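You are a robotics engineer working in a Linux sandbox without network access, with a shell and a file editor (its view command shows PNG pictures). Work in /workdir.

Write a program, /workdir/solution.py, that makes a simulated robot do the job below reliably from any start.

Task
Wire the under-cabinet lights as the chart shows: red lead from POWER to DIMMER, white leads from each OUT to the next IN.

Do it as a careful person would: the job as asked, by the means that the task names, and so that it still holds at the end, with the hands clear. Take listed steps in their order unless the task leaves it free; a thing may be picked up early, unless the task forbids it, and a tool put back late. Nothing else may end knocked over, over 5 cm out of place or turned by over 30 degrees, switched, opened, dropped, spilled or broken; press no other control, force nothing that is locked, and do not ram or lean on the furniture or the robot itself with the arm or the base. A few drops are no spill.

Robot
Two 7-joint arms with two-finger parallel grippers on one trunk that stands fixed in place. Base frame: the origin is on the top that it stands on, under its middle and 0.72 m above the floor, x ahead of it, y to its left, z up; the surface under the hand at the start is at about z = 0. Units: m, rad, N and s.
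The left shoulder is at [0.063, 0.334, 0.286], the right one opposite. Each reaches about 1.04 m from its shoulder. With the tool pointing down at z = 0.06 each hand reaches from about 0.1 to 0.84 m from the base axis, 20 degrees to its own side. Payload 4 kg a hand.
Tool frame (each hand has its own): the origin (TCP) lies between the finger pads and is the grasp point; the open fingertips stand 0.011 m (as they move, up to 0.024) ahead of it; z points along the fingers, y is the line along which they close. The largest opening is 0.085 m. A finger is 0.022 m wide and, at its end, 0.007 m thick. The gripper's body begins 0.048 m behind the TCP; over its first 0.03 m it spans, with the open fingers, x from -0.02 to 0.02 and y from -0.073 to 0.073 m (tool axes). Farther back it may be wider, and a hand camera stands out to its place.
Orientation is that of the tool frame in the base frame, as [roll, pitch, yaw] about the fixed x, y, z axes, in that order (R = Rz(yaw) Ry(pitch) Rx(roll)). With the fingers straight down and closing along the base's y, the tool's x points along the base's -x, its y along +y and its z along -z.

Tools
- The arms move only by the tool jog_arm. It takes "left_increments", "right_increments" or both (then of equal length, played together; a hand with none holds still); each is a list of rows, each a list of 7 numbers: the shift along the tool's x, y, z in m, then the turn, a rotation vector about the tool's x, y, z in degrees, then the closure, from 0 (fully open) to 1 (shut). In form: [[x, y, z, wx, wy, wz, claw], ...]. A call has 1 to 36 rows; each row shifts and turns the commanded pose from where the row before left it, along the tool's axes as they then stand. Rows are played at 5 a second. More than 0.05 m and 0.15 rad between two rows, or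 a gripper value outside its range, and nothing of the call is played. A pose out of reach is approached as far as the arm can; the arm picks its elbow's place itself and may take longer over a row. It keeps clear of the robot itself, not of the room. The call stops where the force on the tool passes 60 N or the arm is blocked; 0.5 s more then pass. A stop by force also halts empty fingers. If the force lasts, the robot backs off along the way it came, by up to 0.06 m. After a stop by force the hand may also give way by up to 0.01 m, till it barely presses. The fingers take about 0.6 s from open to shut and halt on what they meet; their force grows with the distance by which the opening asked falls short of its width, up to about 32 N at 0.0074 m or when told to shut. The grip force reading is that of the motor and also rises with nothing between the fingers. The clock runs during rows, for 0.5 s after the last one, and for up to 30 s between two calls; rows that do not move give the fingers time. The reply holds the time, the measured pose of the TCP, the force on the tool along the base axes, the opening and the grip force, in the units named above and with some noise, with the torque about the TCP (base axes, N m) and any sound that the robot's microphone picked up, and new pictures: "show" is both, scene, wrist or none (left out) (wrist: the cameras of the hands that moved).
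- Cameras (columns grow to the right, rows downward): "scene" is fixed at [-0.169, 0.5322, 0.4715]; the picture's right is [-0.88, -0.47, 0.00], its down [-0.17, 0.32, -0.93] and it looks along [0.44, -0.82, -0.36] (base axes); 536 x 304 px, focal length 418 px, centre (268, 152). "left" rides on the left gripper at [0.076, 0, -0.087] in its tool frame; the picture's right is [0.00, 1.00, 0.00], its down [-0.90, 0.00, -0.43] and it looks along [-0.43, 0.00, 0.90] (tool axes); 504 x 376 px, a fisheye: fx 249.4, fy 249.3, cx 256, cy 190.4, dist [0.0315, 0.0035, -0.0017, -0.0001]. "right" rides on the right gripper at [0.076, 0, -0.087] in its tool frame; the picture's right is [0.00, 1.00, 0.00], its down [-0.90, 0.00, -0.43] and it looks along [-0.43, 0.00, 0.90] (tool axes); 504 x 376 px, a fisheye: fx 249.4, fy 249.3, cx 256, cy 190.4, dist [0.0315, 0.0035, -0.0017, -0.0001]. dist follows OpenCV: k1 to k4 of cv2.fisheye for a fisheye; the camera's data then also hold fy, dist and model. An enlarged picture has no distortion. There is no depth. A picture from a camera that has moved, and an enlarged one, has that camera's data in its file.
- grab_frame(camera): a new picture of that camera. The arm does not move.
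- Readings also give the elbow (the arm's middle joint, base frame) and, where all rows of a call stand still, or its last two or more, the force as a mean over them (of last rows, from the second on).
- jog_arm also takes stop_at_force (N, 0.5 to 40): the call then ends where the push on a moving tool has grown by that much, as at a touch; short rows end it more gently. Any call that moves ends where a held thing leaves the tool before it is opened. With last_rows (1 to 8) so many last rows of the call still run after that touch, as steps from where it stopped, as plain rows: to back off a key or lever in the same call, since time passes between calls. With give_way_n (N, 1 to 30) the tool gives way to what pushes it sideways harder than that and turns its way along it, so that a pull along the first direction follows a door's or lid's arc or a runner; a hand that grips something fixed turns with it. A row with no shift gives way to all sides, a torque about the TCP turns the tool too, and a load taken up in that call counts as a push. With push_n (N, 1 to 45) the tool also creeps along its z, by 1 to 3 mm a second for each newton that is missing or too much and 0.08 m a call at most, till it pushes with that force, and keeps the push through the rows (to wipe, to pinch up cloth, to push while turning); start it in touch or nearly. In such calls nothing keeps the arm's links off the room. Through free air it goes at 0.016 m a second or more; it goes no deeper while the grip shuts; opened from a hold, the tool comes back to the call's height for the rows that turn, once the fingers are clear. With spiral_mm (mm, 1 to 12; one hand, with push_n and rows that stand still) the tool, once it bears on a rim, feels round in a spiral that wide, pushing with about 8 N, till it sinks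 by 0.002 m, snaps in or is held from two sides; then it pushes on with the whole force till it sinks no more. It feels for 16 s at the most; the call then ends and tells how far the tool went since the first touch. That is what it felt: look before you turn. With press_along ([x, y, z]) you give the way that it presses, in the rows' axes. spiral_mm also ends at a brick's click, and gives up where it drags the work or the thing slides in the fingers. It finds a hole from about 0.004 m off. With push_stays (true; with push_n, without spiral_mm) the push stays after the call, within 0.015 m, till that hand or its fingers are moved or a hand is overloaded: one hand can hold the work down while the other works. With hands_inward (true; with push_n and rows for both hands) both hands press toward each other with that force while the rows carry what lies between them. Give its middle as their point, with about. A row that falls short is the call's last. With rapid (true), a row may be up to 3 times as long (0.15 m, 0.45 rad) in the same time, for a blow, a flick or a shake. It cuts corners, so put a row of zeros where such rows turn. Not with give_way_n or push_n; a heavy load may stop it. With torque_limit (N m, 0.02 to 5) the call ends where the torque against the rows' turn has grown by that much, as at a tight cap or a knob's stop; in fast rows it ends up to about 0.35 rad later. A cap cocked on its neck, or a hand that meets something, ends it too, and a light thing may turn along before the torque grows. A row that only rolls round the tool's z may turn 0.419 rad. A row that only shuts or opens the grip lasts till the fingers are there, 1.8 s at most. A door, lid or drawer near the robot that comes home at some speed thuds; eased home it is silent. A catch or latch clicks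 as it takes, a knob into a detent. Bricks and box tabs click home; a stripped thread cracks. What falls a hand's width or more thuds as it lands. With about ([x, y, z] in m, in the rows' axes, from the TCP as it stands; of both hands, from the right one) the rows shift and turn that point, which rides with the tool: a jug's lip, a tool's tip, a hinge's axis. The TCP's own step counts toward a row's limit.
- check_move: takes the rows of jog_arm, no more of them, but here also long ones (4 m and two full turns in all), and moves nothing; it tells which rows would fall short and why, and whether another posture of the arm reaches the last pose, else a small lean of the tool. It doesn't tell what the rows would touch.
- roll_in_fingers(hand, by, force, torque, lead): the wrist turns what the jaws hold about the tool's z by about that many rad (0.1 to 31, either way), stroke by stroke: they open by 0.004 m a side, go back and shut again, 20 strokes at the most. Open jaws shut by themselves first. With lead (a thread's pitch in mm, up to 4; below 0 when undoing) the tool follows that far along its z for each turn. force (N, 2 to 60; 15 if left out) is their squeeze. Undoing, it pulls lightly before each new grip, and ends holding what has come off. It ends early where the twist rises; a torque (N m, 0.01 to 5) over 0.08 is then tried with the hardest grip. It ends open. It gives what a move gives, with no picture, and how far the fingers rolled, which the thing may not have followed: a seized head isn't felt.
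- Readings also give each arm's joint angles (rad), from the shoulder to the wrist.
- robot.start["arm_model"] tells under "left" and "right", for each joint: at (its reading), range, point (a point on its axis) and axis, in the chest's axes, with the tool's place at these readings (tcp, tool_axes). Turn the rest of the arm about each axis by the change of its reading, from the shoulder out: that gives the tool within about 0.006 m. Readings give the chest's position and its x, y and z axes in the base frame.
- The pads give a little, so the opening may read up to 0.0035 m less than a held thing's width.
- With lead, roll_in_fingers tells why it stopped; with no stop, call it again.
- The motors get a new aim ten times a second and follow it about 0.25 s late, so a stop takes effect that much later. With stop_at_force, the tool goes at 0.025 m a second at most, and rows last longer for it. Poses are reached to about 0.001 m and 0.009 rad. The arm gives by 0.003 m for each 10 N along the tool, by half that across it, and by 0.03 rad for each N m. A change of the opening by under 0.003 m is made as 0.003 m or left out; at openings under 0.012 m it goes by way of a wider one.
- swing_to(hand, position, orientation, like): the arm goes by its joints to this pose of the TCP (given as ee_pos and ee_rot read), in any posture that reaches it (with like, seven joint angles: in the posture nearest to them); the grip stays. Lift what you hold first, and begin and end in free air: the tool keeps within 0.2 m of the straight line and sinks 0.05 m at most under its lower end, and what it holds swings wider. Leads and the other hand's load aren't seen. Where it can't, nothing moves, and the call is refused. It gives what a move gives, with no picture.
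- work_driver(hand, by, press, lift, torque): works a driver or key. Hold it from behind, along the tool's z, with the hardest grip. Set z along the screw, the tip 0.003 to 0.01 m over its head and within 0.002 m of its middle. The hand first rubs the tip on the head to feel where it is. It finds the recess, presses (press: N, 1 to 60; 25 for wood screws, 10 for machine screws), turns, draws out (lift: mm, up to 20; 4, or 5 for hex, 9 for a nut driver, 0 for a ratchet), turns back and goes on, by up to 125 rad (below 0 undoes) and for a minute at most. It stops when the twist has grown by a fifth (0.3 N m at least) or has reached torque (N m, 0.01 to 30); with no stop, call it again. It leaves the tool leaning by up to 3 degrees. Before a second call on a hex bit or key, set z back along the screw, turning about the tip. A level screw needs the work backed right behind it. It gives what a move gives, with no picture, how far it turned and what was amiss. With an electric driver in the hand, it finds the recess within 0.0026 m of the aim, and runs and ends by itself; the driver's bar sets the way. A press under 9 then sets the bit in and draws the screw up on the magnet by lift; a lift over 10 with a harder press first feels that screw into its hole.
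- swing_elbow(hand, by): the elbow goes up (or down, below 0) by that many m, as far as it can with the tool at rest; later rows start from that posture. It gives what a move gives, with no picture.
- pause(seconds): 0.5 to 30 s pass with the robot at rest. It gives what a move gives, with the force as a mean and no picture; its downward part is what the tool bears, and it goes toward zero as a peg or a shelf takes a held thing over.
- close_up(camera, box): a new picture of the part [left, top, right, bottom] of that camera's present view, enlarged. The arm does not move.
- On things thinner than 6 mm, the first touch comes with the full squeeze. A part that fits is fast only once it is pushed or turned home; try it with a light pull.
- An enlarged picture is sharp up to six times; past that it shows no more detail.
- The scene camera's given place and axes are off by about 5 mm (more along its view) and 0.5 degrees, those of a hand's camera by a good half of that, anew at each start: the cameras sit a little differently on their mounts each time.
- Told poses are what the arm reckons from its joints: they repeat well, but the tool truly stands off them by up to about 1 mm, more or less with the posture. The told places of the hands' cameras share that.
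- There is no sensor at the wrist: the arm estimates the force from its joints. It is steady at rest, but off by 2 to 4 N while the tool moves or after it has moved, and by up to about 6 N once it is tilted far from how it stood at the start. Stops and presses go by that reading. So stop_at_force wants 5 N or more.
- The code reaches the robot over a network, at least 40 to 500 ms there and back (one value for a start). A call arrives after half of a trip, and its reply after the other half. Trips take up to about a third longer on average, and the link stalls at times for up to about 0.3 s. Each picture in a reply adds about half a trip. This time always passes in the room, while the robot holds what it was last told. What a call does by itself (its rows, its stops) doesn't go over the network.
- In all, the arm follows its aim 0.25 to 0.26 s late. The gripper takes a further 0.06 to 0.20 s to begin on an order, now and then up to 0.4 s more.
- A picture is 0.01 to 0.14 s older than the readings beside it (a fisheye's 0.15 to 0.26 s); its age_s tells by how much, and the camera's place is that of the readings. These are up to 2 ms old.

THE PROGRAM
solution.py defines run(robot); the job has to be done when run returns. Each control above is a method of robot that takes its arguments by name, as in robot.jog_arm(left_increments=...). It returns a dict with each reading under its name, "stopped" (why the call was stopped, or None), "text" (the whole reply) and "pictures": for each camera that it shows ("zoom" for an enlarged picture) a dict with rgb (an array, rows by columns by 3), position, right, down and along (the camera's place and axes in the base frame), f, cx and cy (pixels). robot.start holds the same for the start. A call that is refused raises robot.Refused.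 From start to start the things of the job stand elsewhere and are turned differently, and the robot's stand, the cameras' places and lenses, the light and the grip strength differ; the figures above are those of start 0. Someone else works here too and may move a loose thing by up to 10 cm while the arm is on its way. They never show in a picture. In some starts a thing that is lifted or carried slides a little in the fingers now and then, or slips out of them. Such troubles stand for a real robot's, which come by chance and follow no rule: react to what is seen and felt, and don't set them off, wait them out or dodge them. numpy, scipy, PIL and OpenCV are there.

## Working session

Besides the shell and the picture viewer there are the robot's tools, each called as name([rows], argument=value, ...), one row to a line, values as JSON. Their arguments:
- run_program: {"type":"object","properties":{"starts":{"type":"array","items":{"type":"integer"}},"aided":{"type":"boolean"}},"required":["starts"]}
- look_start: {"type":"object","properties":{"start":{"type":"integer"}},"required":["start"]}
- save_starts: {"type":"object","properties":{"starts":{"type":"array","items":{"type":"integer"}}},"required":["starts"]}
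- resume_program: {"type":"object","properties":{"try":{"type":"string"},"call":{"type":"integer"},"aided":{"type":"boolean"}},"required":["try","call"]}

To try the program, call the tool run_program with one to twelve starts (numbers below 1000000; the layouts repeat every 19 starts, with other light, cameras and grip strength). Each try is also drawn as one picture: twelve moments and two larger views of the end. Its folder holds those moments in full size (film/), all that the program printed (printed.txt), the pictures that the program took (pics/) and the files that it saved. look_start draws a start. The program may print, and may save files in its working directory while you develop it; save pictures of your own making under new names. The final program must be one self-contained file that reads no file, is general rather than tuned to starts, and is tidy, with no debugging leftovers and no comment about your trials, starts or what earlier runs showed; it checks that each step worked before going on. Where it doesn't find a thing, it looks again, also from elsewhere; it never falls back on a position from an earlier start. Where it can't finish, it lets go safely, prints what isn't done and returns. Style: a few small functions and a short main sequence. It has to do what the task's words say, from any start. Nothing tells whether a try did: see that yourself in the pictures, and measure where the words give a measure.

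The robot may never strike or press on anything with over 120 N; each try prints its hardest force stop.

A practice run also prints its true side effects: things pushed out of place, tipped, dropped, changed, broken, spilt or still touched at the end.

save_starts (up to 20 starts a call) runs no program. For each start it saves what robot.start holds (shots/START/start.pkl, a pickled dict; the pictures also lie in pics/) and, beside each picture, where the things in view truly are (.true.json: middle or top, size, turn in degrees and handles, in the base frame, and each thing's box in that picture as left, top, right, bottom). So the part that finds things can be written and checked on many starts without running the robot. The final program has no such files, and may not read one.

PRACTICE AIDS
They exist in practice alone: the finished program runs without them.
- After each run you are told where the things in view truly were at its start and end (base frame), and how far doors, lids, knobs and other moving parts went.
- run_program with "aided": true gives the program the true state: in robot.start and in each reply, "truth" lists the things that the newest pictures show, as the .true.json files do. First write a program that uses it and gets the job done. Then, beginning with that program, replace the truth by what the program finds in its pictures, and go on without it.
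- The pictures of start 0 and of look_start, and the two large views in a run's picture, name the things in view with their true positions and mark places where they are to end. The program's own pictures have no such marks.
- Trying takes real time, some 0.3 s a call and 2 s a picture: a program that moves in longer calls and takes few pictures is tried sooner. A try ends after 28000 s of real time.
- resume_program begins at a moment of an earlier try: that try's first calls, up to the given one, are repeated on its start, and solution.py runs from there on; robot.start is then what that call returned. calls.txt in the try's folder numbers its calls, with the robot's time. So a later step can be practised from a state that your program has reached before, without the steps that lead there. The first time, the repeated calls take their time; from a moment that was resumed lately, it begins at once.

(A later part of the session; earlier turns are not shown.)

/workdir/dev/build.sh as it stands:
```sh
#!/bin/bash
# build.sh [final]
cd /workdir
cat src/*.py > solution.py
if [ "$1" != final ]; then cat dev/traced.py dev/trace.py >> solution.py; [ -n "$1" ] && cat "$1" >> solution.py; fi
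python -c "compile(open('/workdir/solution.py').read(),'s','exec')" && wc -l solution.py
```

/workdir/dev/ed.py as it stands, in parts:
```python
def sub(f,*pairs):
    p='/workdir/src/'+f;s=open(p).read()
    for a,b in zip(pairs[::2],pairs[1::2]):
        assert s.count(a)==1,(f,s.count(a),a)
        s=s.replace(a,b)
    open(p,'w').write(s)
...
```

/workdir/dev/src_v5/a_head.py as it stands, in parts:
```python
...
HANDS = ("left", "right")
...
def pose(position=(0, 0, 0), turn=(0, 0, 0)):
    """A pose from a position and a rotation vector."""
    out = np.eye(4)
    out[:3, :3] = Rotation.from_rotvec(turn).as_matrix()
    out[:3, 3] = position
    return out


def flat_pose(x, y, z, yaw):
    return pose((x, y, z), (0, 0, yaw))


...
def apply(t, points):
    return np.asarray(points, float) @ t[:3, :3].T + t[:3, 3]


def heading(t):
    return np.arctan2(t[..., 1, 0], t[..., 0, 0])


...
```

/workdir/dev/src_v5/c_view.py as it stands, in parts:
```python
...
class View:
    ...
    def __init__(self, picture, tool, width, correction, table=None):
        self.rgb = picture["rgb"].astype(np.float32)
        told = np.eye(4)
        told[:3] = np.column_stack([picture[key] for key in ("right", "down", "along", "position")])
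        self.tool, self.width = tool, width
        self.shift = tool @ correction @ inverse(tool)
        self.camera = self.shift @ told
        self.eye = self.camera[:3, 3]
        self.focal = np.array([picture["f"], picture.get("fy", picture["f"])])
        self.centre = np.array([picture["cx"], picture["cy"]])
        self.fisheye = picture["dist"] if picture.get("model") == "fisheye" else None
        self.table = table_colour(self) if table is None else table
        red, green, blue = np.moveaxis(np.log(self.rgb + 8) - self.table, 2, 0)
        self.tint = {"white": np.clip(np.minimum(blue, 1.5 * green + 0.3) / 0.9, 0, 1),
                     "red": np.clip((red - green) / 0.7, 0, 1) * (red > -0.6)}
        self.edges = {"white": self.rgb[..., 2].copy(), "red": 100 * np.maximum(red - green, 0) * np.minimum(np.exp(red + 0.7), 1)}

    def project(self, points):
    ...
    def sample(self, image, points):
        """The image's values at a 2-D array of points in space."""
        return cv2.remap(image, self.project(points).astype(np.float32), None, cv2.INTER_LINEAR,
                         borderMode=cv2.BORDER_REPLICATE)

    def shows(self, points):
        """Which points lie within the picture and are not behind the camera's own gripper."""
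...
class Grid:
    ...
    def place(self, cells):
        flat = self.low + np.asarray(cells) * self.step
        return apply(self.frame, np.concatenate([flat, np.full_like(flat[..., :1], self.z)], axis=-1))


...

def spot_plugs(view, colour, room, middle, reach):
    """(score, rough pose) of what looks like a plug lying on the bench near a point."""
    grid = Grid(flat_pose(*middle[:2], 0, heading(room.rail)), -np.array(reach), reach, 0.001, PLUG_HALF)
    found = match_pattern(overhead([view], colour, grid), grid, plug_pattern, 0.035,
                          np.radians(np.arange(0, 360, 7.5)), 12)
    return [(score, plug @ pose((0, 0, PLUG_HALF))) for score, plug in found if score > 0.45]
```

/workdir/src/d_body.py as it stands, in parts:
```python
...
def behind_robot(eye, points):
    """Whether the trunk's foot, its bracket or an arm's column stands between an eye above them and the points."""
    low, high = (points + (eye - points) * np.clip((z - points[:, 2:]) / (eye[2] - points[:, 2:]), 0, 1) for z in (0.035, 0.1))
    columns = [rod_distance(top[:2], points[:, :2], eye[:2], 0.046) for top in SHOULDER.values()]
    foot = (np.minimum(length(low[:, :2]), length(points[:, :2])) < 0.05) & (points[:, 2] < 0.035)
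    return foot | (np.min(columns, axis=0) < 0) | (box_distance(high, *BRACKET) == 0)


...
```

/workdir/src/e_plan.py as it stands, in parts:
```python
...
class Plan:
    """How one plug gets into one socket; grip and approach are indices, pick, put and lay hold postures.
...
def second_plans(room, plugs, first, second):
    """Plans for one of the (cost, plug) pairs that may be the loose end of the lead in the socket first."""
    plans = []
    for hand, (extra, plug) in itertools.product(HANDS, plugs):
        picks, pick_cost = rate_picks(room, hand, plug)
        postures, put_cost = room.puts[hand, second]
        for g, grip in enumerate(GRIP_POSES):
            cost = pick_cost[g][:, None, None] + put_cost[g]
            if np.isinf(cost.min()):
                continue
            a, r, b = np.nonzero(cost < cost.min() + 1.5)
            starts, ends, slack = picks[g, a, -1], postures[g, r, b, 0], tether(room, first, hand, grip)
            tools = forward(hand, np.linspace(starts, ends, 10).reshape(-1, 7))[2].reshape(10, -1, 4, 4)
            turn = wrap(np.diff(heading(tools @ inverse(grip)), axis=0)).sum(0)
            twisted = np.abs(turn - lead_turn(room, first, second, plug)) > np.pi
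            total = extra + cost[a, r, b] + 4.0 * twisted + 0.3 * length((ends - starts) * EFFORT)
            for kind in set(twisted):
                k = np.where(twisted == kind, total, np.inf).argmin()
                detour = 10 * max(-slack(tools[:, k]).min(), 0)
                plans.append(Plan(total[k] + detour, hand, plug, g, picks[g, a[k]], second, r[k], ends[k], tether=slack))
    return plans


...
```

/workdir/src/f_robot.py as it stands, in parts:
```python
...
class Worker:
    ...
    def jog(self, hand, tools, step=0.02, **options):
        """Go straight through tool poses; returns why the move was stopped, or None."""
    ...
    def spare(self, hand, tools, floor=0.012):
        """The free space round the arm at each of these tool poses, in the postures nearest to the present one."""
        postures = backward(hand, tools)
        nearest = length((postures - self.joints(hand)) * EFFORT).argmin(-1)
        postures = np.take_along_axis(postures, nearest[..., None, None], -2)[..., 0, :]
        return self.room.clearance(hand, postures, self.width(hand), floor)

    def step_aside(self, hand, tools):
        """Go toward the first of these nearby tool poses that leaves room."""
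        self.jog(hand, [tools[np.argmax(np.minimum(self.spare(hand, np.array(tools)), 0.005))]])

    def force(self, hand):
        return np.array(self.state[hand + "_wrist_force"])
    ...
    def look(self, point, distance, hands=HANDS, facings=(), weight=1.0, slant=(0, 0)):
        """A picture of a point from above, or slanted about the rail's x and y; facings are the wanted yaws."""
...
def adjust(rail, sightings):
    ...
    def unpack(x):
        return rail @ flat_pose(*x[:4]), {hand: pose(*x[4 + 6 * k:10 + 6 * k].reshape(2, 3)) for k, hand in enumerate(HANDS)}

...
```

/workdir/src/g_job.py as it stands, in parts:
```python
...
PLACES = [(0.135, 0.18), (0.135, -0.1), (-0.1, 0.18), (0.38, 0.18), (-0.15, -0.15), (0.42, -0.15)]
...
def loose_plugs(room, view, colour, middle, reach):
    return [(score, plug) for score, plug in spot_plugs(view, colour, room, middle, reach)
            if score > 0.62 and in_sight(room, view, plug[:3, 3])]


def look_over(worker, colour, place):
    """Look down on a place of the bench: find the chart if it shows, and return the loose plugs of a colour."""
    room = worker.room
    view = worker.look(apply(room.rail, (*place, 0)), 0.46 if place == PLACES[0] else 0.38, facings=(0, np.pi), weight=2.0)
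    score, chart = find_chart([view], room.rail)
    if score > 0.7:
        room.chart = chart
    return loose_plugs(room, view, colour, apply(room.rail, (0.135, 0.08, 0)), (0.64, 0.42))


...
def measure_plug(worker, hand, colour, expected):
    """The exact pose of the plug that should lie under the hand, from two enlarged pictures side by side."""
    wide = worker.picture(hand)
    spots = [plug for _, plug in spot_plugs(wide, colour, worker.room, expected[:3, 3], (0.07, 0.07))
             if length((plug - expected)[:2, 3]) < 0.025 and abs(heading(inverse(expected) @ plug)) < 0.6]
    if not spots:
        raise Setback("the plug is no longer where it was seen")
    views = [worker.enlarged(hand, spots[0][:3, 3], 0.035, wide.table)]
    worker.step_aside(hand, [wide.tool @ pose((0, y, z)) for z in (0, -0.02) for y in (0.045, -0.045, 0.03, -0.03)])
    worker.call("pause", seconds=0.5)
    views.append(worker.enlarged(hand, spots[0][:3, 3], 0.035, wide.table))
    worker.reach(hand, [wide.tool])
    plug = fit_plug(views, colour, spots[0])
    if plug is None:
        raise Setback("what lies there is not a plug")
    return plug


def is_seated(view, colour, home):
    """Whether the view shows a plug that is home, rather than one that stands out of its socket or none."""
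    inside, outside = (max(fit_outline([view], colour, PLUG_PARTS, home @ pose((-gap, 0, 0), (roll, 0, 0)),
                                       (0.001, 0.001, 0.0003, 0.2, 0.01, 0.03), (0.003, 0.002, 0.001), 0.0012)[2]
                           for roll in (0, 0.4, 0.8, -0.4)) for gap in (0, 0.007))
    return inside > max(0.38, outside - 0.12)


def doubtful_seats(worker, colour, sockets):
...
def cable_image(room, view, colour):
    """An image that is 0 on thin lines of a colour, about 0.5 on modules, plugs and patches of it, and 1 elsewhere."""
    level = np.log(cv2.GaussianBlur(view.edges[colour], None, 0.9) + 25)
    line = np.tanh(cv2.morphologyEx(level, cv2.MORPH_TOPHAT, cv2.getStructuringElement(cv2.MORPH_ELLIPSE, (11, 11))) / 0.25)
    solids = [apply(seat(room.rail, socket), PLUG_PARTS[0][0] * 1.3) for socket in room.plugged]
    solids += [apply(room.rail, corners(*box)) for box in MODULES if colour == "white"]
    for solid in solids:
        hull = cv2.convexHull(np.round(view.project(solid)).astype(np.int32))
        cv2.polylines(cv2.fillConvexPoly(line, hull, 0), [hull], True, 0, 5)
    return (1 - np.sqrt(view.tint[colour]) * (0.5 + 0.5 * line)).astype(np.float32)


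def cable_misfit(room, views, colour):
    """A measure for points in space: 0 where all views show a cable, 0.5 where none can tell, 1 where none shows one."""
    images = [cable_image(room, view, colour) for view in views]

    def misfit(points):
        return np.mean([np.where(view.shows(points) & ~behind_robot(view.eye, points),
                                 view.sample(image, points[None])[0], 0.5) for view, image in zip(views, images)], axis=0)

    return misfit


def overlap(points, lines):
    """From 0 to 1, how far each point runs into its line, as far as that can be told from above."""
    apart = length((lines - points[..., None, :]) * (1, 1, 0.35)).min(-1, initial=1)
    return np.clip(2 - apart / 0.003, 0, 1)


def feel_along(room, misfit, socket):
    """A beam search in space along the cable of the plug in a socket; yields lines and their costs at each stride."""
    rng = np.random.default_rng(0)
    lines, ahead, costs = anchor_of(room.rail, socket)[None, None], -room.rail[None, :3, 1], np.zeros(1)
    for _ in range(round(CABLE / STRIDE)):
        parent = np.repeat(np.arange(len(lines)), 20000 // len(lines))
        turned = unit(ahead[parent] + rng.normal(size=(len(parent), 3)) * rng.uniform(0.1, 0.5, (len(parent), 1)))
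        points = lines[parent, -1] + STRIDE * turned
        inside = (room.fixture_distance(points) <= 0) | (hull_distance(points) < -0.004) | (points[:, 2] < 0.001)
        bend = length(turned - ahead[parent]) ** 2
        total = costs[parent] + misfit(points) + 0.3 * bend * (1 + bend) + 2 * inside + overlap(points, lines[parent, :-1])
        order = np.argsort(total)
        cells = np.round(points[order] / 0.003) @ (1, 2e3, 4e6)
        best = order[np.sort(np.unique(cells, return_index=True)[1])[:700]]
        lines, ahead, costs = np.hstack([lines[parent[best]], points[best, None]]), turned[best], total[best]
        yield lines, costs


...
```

```bash
cd /workdir && sed -n 300,560p src/g_job.py
```

```text
def plug_in(worker, plan, grip):
    """Bring the held plug to its socket and press it in; where the pin meets the rim, feel for the hole."""
    hand = plan.hand
    _, above, before, home = socket_ways(worker.room.rail, plan.socket)[plan.approach]
    check_hold(worker, hand)
    grip = come_before(worker, hand, grip, above, before)
    worker.heard = ""
    if not press(worker, plan, grip, home):
        worker.rows(hand, np.zeros((3, 6)), push_n=9, spiral_mm=5, press_along=grip[0, :3].tolist())
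        felt = home.copy()
        felt[:3, 3] = apply(worker.tool(hand) @ inverse(grip), (PLUG_FRONT + PIN, 0, 0))
        worker.jog(hand, [felt @ pose((-PLUG_FRONT - PIN, 0, 0)) @ grip])
        if not press(worker, plan, grip, home):
            worker.jog(hand, [before @ grip], 0.003)
            raise Setback("the pin did not find its hole")
    worker.room.plugged.add(plan.socket)
    worker.plans[plan.socket] = plan


def let_go(worker, hand):
    """Open the fingers a little and draw them back."""
    worker.fingers(hand, AJAR)
    worker.jog(hand, [worker.tool(hand) @ pose((0, 0, -0.07))])


def press_again(worker, plan):
    """Feel for the plug in the plan's socket, which may stand out of it; grip it anew and press it home."""
    hand, grip = plan.hand, GRIP_POSES[plan.grip]
    _, above, _, home = socket_ways(worker.room.rail, plan.socket)[plan.approach]
    worker.move(hand, [plan.put])
    try:
        worker.fingers(hand, AJAR)
        come_before(worker, hand, grip, above, home @ pose((-PIN, 0, 0)))
        worker.fingers(hand, 0)
        if not holds_plug(worker, hand):
            worker.room.plugged.remove(plan.socket)
            worker.stray = apply(home, (-0.08, 0, 0))
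            raise Setback("a plug has come out again")
        worker.heard = ""
        press(worker, plan, pose((-0.005, 0, 0)) @ grip, home)
    finally:
        let_go(worker, hand)
    if not plan.snapped:
        raise Setback("the plug does not snap in")


def give_back(worker, plan):
    """Bring a plug that is still held back to the bench: before the socket if its lead lies there, else to its place."""
    hand, grip = plan.hand, GRIP_POSES[plan.grip]
    hover, _, before, _ = socket_ways(worker.room.rail, plan.socket)[plan.approach] @ grip
    if worker.holds(hand) and length(worker.tool(hand)[:3, 3] - before[:3, 3]) < 0.08:
        if plan.tether is None:
            worker.creep(hand, before)
            return
        worker.jog(hand, [shifted(worker.tool(hand), (0, 0, 0.03)), hover])
    if worker.holds(hand):
        if worker.tool(hand)[2, 3] > 0.06:
            worker.move(hand, plan.pick[-1:], plan.tether)
        worker.creep(hand, shifted(plan.plug, (0, 0, 0.003)) @ grip)


# ---------------------------------------------------------------- handling a cable


def best_drag(worker, line, costs, targets, turns):
    """The hand, first posture and tool poses for bringing the cheapest of a cable's points to its target."""
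    along = unit(np.gradient(line, axis=0))
    costs = costs + np.abs(along[:, 2]) + [worker.tries_near(point) for point in line]
    least, best = np.inf, None
    for k, hand in itertools.product(np.argsort(costs), HANDS):
        if costs[k] + 1 < least:
            cost, posture, way = drag_plan(worker.room, hand, line[k], along[k], targets[k], turns[k])
            if costs[k] + cost < least:
                least, point, best = costs[k] + cost, line[k], (hand, posture, way)
    if best is None:
        raise Setback("no hand can get at the cable")
    worker.tried.append(point)
    return best


def drag(worker, hand, posture, way):
    """Pinch a cable, draw it along a way, and let it go."""
    worker.move(hand, [posture])
    worker.fingers(hand, AJAR)
    worker.reach(hand, [way[1] @ pose((0, 0, -0.03))])
    worker.creep(hand, way[1])
    worker.fingers(hand, 0)
    if not worker.holds(hand):
        let_go(worker, hand)
        raise Setback("the fingers missed the cable")
    worker.jog(hand, way[2:], 0.01, stop_at_force=8)
    worker.fingers(hand, AJAR)
    eased = shifted(worker.tool(hand), 0.008 * unit((way[1] - way[-1])[:3, 3] * (1, 1, 0)))
    worker.jog(hand, [eased, eased @ pose((0, 0, -0.05))], 0.01, stop_at_force=8)


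def lay_anew(worker, colour, socket):
    """Draw the lead that is in a socket out over the bench, so that its loose plug lies in the open."""
    room = worker.room
    line, doubt = trace_lead(worker, colour, [socket])
    plugs = np.array([laid_plug(room, socket, angle) for angle in LAYS])
    blocked = room.robot_distance(np.linspace(line[-4], plugs[:, :3, 3], 12)[3:], room.working).min(0) < 0.02
    plug = plugs[np.argmin(lay_costs(room, socket, room.plugged) + 5 * blocked + worker.rng.random(len(LAYS)))]
    rest = STRIDE * np.arange(len(line))[::-1]
    targets = apply(plug, rest[:, None] * (-1, 0, 0) + (-0.01, 0, 0.003))
    costs = np.where((rest > 0.015) & (rest < 0.15), 20 * rest + 3 * doubt, np.inf)
    drag(worker, *best_drag(worker, line, costs, targets, np.zeros(len(line))))
    worker.stray = plug[:3, 3]


def fold_away(worker, line, doubt):
    """Fold a wired lead's loop back over the rail, rather by the leg that is nearer to the robot.

    Where only the cable next to a plug can be got at, that leg is bent aside instead, which draws the loop after it.
    """
    room = worker.room
    if room.robot_distance(line, room.working).argmin() > len(line) / 2:
        line, doubt = line[::-1], doubt[::-1]
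    along = STRIDE * np.arange(len(line))
    ends = apply(inverse(room.rail), line[[0, -1]])
    leg, tails = np.minimum(along, along[::-1]), ends[(along > along[::-1]).astype(int)]
    outward, up = np.sign(tails[:, 0] - ends[:, 0].mean()), np.minimum(0.3 * leg, 0.028)
    back = np.sqrt(np.maximum((leg - 0.024) ** 2 - up ** 2, 0))
    over = back[:, None] * unit(ends.mean(0) + (0, 0.077, 0) - tails) + np.outer(up, (0, 0, 1))
    aside = np.column_stack([outward * (leg - 0.009), np.full(len(leg), -0.006), up - 0.015])
    short = leg < 0.057
    targets = apply(room.rail, tails + np.where(short[:, None], aside, over))
    costs = 30 * np.maximum(along - CABLE / 2, 0) + 0.17 / (leg + 0.001) + 3 * doubt
    drag(worker, *best_drag(worker, line, np.where(leg > 0.028, costs, np.inf), targets, 1.6 * outward * short))


# ---------------------------------------------------------------- the job

ATTEMPTS = (8, 8, 4)  # for a lead's first plug, for its second, and for finishing it


def carry_out(worker, plan):
    """Take the plan's plug, carry it to its socket and plug it in; the hand is free afterwards in any case."""
    try:
        grip = take(worker, plan)
        if plan.tether is None:
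            carry_lead(worker, plan)
        else:
            worker.move(plan.hand, [plan.put], plan.tether)
        plug_in(worker, plan, grip)
    except Setback:
        worker.missed.append((plan.hand, plan.grip, plan.socket))
        goes_through(give_back, worker, plan)
        worker.stray = (worker.tool(plan.hand) @ inverse(GRIP_POSES[plan.grip]))[:3, 3]
        raise
    finally:
        let_go(worker, plan.hand)
    if not plan.snapped:
        press_again(worker, plan)


def check_seats(worker, colour, sockets):
    """Make sure that the plugs in these sockets are home; one that does not look so or never snapped is pressed."""
    doubtful = doubtful_seats(worker, colour, sockets)
    for socket in sockets:
        if socket in doubtful or not worker.plans[socket].snapped:
            press_again(worker, worker.plans[socket])


def plug_first(worker, colour, sockets, attempt):
    """Find a loose lead and put one of its plugs into one of two sockets."""
    room = worker.room
    places = PLACES if worker.stray is None else [tuple(apply(inverse(room.rail), worker.stray)[:2])] + PLACES
    plugs = look_over(worker, colour, places[max(attempt - 1, 0) % len(places)])
    half_done = [a for _, *pair in WIRING for a, b in (pair, pair[::-1]) if a in room.plugged and b not in room.plugged]
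    plugs = [(score, plug) for score, plug in plugs if not any(may_trail(room, socket, plug) for socket in half_done)]
    if worker.stray is not None:
        plugs = [(score + 0.3 * (length((plug[:3, 3] - worker.stray)[:2]) < CABLE), plug) for score, plug in plugs]
    carry_out(worker, line_up(worker, lambda rated: first_plans(room, rated, sockets), plugs, colour))


def plug_second(worker, colour, sockets, attempt):
    """Find the loose end of the lead that is in one of two sockets and put it into the other."""
    room = worker.room
    second, first = sorted(sockets, key=room.plugged.__contains__)
    if attempt and attempt % 2 == 0:
        check_seats(worker, colour, [first])
        lay_anew(worker, colour, first)
    plugs = look_for_tail(worker, colour, first, attempt)
    carry_out(worker, line_up(worker, lambda rated: second_plans(room, rated, first, second), plugs, colour))


def finish_lead(worker, colour, sockets):
    """Make sure that both plugs of a wired lead are home and that its loop lies clear of the robot."""
    room = worker.room
    loop = apply(room.rail, (np.mean([SOCKETS[socket] for socket in sockets]), -0.075, 0.02))
    for folds in range(3):
        check_seats(worker, colour, sockets)
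        if room.robot_distance(loop, room.working) > 0.1:
            return
        line, doubt = trace_lead(worker, colour, sockets)
        if room.robot_distance(line, room.working).min() > 0.009 and hull_distance(line).min() > 0.0052:
            return
        if folds < 2:
            fold_away(worker, line, doubt)
    raise Setback("the lead still lies against the robot")


def wire(worker, colour, sockets):
    """Put one lead between two sockets, taking up after each setback where things stand; returns whether it is done."""
    worker.stray, attempts = None, [0, 0, 0]
    while np.less(attempts, ATTEMPTS).all():
        stage = len(worker.room.plugged.intersection(sockets))
        if stage == 2 and goes_through(finish_lead, worker, colour, sockets):
            return True
        if stage == 2 or not goes_through((plug_first, plug_second)[stage], worker, colour, sockets, attempts[stage]):
            attempts[stage] += 1
            if attempts[stage] % 2 == 0:
                goes_through(worker.park)
    return False


def goes_through(step, *arguments):
    try:
        step(*arguments)
    except Setback as setback:
        print("setback:", setback)
        return False
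    return True


def prepare(worker):
    """Find the rail and the chart, and work out how each socket can be reached."""
    if worker.room is None:
        survey(worker)
    room = worker.room
    for hand in HANDS:
        room.working = hand
        worker.park()
    look_over(worker, "red", PLACES[0])
    if not sum(goes_through(worker.calibrate, hand) for hand in sorted(HANDS, key=room.working.__ne__)):
        raise Setback("the rail's place could not be measured")
    room.puts = {(hand, socket): rate_puts(room, hand, socket) for hand in HANDS for socket in SOCKETS}
    room.lays = {a: rate_lays(room, a, b) for _, *pair in WIRING for a, b in (pair, pair[::-1])}


def run(robot):
    worker, done = Worker(robot), []
    if any(goes_through(prepare, worker) for _ in range(3)):
        room = worker.room
        leads = [lead for lead in wiring_order(room) if np.isfinite(lead_cost(room, lead[1:], set()))]
        for _ in ("work", "inspection"):
            done = [lead for lead in leads if wire(worker, lead[0], lead[1:])]
        any(goes_through(worker.park) for _ in range(3))
    for lead in WIRING:
        if lead not in done:
            print("not done: the {} lead from {} to {}".format(*lead))
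```

```bash
cd /workdir && cp -r src dev/src_v6 && cat dev/ed.py && cat dev/traced.py && cat dev/trace.py && awk 'length>120 {print FILENAME": "FNR": "length}' src/*.py
```

```text
def sub(f,*pairs):
    p='/workdir/src/'+f;s=open(p).read()
    for a,b in zip(pairs[::2],pairs[1::2]):
        assert s.count(a)==1,(f,s.count(a),a)
        s=s.replace(a,b)
    open(p,'w').write(s)
def between(f,a,b,new):
    p='/workdir/src/'+f;s=open(p).read()
    assert s.count(a)==1,(f,s.count(a),a)
    i=s.index(a);j=s.index(b,i) if b else len(s)
    open(p,'w').write(s[:i]+new+s[j:])

TRACED = "survey look_over look_for_tail measure_plug best_plan take carry_lead plug_in let_go wiring_order give_back fold_away finish_lead drag trace_lead lay_anew check_seats wire press_again".split()


# ================================================================ development tracing (not part of the final program)
import pickle as _pickle, time as _time, traceback as _traceback
np.set_printoptions(precision=4, suppress=True, linewidth=200)
_log = open("log.txt", "w", buffering=1)
_count = [0]


def _say(*a):
    print(*a, file=_log)


def _short(r):
    return " | ".join(l for l in r["text"].split("\n") if not l.startswith(("left", "right", "chest", "t:")))[:330]


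_call = Worker.call


def _traced(self, name, **kw):
    try:
        r = _call(self, name, **kw)
    except Setback as e:
        _count[0] += 1
        _say(_count[0], "REFUSED", name, kw, e)
        raise
    _count[0] += 1
    h = kw.get("hand") or kw.get("camera") or ("left" if "left_increments" in kw else "right" if "right_increments" in kw else None)
    st = self.state
    if name in ("grab_frame", "close_up"):
        p = r["pictures"]["zoom" if name == "close_up" else h]
        room = self.room
        _pickle.dump(dict(p=p, hand=h, st={k: v for k, v in st.items() if k not in ("pictures", "text")}, mount=self.mount[h],
                          rail=room and room.rail, chart=room and room.chart, plugged=room and set(room.plugged), step=list(_stack)),
                     open(f"v{_count[0]:03d}.pkl", "wb"))
        _say(_count[0], name, h)
    elif name == "swing_to":
        _say(_count[0], f"t{st['t']:.0f} swing", h[0], st[h + "_ee_pos"], np.round(kw["like"], 2).tolist(), "dq", round(float(np.abs(self.joints(h) - kw["like"]).max()), 2), st[h + "_wrist_force"], st[h + "_width"], _short(r))
    elif _quiet[0]:
        pass
    elif name == "jog_arm":
        _say(_count[0], f"t{st['t']:.0f} jog", h[0], len(kw[h + "_increments"]), {k: v for k, v in kw.items() if "incr" not in k and k != "press_along"}, st[h + "_ee_pos"], np.round(self.joints(h), 2).tolist(), st[h + "_wrist_force"], st[h + "_width"], _short(r))
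    elif name != "pause":
        _say(_count[0], name, _short(r))
    return r


Worker.call = _traced
_stack = []


def _describe(x):
    if isinstance(x, Plan):
        g = x.grip
        return f"[{x.cost:.1f} {x.hand} {x.socket} side{GRIPS[g][0]} lean{np.degrees(GRIPS[g][1]):.0f} roll{np.degrees(APPROACHES[x.approach][0]):.0f} gap{APPROACHES[x.approach][1]} plug{_describe(x.plug)}]"
    if isinstance(x, np.ndarray) and x.shape == (4, 4):
        if _worker and _worker[0].room and abs(x[2, 2] - 1) < 0.3:
            y = inverse(_worker[0].room.rail) @ x
            return f"(u{y[0, 3]:.4f} v{y[1, 3]:.4f} z{y[2, 3]:.4f} h{np.degrees(heading(y)):.0f} p{-np.degrees(np.arcsin(y[2, 0])):.0f})"
        return str(unpose(x))
    if isinstance(x, (list, tuple)):
        return "[" + " ".join(_describe(y) for y in x[:8]) + "]"
    if isinstance(x, float):
        return f"{x:.2f}"
    return str(x) if isinstance(x, (str, int, bool)) or x is None else "."


_worker = []


def _wrap(name):
    f = globals()[name]

    def g(*a, **k):
        if a and isinstance(a[0], Worker):
            _worker[:] = [a[0]]
        _stack.append(name)
        _say(">>", name, *[_describe(x) for x in a if isinstance(x, (Plan, str, int))])
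        t = _time.process_time()
        try:
            out = f(*a, **k)
        except Setback as e:
            _say("!!", name, e)
            raise
        finally:
            _stack.pop()
        _say("<<", name, _describe(out), f"cpu {_time.process_time() - t:.1f}")
        return out
    globals()[name] = g


for _name in TRACED:
    if _name in globals():
        _wrap(_name)
_adjust = adjust


def adjust(rail, sightings):
    place, mounts = _adjust(rail, sightings)
    _say("   adjust", place[:3, 3], round(np.degrees(heading(place)), 2), [(1000 * unpose(m)).round(1).tolist() for m in mounts.values()],
         "resid", [(1000 * unpose(inverse(place) @ t @ mounts[h] @ inverse(t) @ s)).round(1).tolist() for h, t, s, _ in sightings[-3:]])
    return place, mounts


_fit = fit_outline


def fit_outline(view, image, parts, guess, *a, **k):
    out = _fit(view, image, parts, guess, *a, **k)
    _say("   fit", "modules" if parts is MODULE_PARTS else "plug", round(float(out[2]), 2), (1000 * unpose(inverse(guess) @ out[0])).round(1).tolist(), "z", round(1000 * out[0][2, 3], 1), "pitch", round(-57.3 * out[0][2, 0], 1))
    return out


_is_seated = is_seated


def is_seated(*a):
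    out = _is_seated(*a)
    _say("   seat", int(out))
    return out


_follow = follow_cable


def follow_cable(room, misfit, sockets):
    line = _follow(room, misfit, sockets)
    colour = "red" if set(sockets) & {"POWER OUT", "DIMMER IN"} else "white"
    _pickle.dump((line, colour, sockets), open(f"line{_count[0]:03d}.pkl", "wb"))
    g = room.robot_distance(line, room.working)
    _say("   line", _count[0], sockets, "gap", round(1000 * g.min(), 1), "at", g.argmin(), "misfit", round(float(misfit(line).mean()), 2), (1000 * apply(inverse(room.rail), line[3::5])).round().astype(int).tolist())
    return line


_press = press


def press(worker, plan, grip, home):
    curve, rows, hand = [], worker.rows, plan.hand

    def spy(*a, **k):
        out = rows(*a, **k)
        d = 1000 * unpose(inverse(home) @ worker.tool(hand) @ inverse(grip))
        curve.append((d, home[:3, :3].T @ worker.state[hand + "_wrist_force"], "snap" in worker.heard))
        return out
    _say("   press from", (1000 * unpose(inverse(home) @ worker.tool(hand) @ inverse(grip))).round(1))
    worker.rows = spy
    _quiet[0] = True
    try:
        return _press(worker, plan, grip, home)
    finally:
        _quiet[0] = False
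        del worker.rows
        _say("   press", _count[0], " ".join(f"{d[0]:.1f}:{-f[0]:.0f}{'*' * s}" for d, f, s in curve), "pitch", [int(d[4]) for d, _, _ in curve], "end", curve[-1][0].round(1), curve[-1][1].round(1))


_quiet = [False]
_run = run


def run(robot):
    try:
        _run(robot)
    except Exception:
        print(_traceback.format_exc()[-900:])
    w = _worker[0]
    print("END t", w.state["t"], "calls", _count[0], "plugged", w.room and len(w.room.plugged))
src/c_view.py: 22: 131
src/d_body.py: 101: 127
src/e_plan.py: 140: 121
src/f_robot.py: 230: 125
src/g_job.py: 45: 123
src/g_job.py: 113: 124
src/g_job.py: 123: 121
src/g_job.py: 128: 122
src/g_job.py: 149: 123
src/g_job.py: 347: 121
```

```bash
cd /workdir && python - <<'EOF'
exec(open('/workdir/dev/ed.py').read())
sub('b_model.py', '''(roll, 0, 0))




def anchor_of''', '''(roll, 0, 0))


def anchor_of''')
s=open('src/c_view.py').read()
open('src/c_view.py','w').write("\n\n"+s.lstrip("\n"))
sub('c_view.py',
'''        self.edges = {"white": self.rgb[..., 2].copy(), "red": 100 * np.maximum(red - green, 0) * np.minimum(np.exp(red + 0.7), 1)}''',
'''        self.edges = {"white": self.rgb[..., 2].copy(),
                      "red": 100 * np.maximum(red - green, 0) * np.minimum(np.exp(red + 0.7), 1)}''',
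'''def spot_plugs(view, colour, room, middle, reach):''','''def spot_plugs(view, colour, rail, middle, reach):''',
'''heading(room.rail)), -np.array(reach)''','''heading(rail)), -np.array(reach)''')
sub('d_body.py',
'''    low, high = (points + (eye - points) * np.clip((z - points[:, 2:]) / (eye[2] - points[:, 2:]), 0, 1) for z in (0.035, 0.1))''',
'''    low, high = (points + (eye - points) * np.clip((z - points[:, 2:]) / (eye[2] - points[:, 2:]), 0, 1)
                 for z in (0.035, 0.1))''')
sub('e_plan.py',
'''                plans.append(Plan(total[k] + detour, hand, plug, g, picks[g, a[k]], second, r[k], ends[k], tether=slack))''',
'''                plans.append(Plan(total[k] + detour, hand, plug, g, picks[g, a[k]], second, r[k], ends[k], None, slack))''')
sub('f_robot.py',
'''        return rail @ flat_pose(*x[:4]), {hand: pose(*x[4 + 6 * k:10 + 6 * k].reshape(2, 3)) for k, hand in enumerate(HANDS)}''',
'''        return rail @ flat_pose(*x[:4]), {hand: pose(*mount) for hand, mount in zip(HANDS, x[4:].reshape(2, 2, 3))}''',
'''    def step_aside(self, hand, tools):
        """Go toward the first of these nearby tool poses that leaves room."""
        self.jog(hand, [tools[np.argmax(np.minimum(self.spare(hand, np.array(tools)), 0.005))]])

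''','')
sub('g_job.py',
'''spot_plugs(view, colour, room, middle, reach)''','''spot_plugs(view, colour, room.rail, middle, reach)''',
'''spot_plugs(wide, colour, worker.room, expected''','''spot_plugs(wide, colour, worker.room.rail, expected''',
'''    worker.step_aside(hand, [wide.tool @ pose((0, y, z)) for z in (0, -0.02) for y in (0.045, -0.045, 0.03, -0.03)])
''','''    beside = np.array([wide.tool @ pose((0, y, z)) for z in (0, -0.02) for y in (0.045, -0.045, 0.03, -0.03)])
    worker.jog(hand, [beside[np.argmax(np.minimum(worker.spare(hand, beside), 0.005))]])
''',
'''    view = worker.look(apply(room.rail, (*place, 0)), 0.46 if place == PLACES[0] else 0.38, facings=(0, np.pi), weight=2.0)
''','''    distance = 0.46 if place == PLACES[0] else 0.38
    view = worker.look(apply(room.rail, (*place, 0)), distance, facings=(0, np.pi), weight=2.0)
''',
'''    line = np.tanh(cv2.morphologyEx(level, cv2.MORPH_TOPHAT, cv2.getStructuringElement(cv2.MORPH_ELLIPSE, (11, 11))) / 0.25)
''','''    disc = cv2.getStructuringElement(cv2.MORPH_ELLIPSE, (11, 11))
    line = np.tanh(cv2.morphologyEx(level, cv2.MORPH_TOPHAT, disc) / 0.25)
''',
'''"""A measure for points in space: 0 where all views show a cable, 0.5 where none can tell, 1 where none shows one."""''',
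'''"""A measure for points: 0 where all views show a cable, 0.5 where none can tell, 1 where none shows one."""''',
'''        return np.mean([np.where(view.shows(points) & ~behind_robot(view.eye, points),
                                 view.sample(image, points[None])[0], 0.5) for view, image in zip(views, images)], axis=0)
''','''        seen = [view.shows(points) & ~behind_robot(view.eye, points) for view in views]
        return np.where(seen, [view.sample(image, points[None])[0] for view, image in zip(views, images)], 0.5).mean(0)
''',
'''        total = costs[parent] + misfit(points) + 0.3 * bend * (1 + bend) + 2 * inside + overlap(points, lines[parent, :-1])
''','''        total = costs[parent] + misfit(points) + 0.3 * bend * (1 + bend) + 2 * inside
        total += overlap(points, lines[parent, :-1])
''')
EOF
awk 'length>120 {print FILENAME": "FNR": "length}' src/*.py; dev/build.sh
```

```text
src/g_job.py: 351: 121
1754 solution.py
```

```bash
cd /workdir && python - <<'EOF'
exec(open('/workdir/dev/ed.py').read())
sub('g_job.py','''"""Bring a plug that is still held back to the bench: before the socket if its lead lies there, else to its place."""''',
'''"""Bring a plug that is still held down: before the socket if its lead lies there, else back to its place."""''')
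EOF
awk 'length>120 {print FILENAME": "FNR": "length}' src/*.py; dev/build.sh
```

```text
1754 solution.py
```

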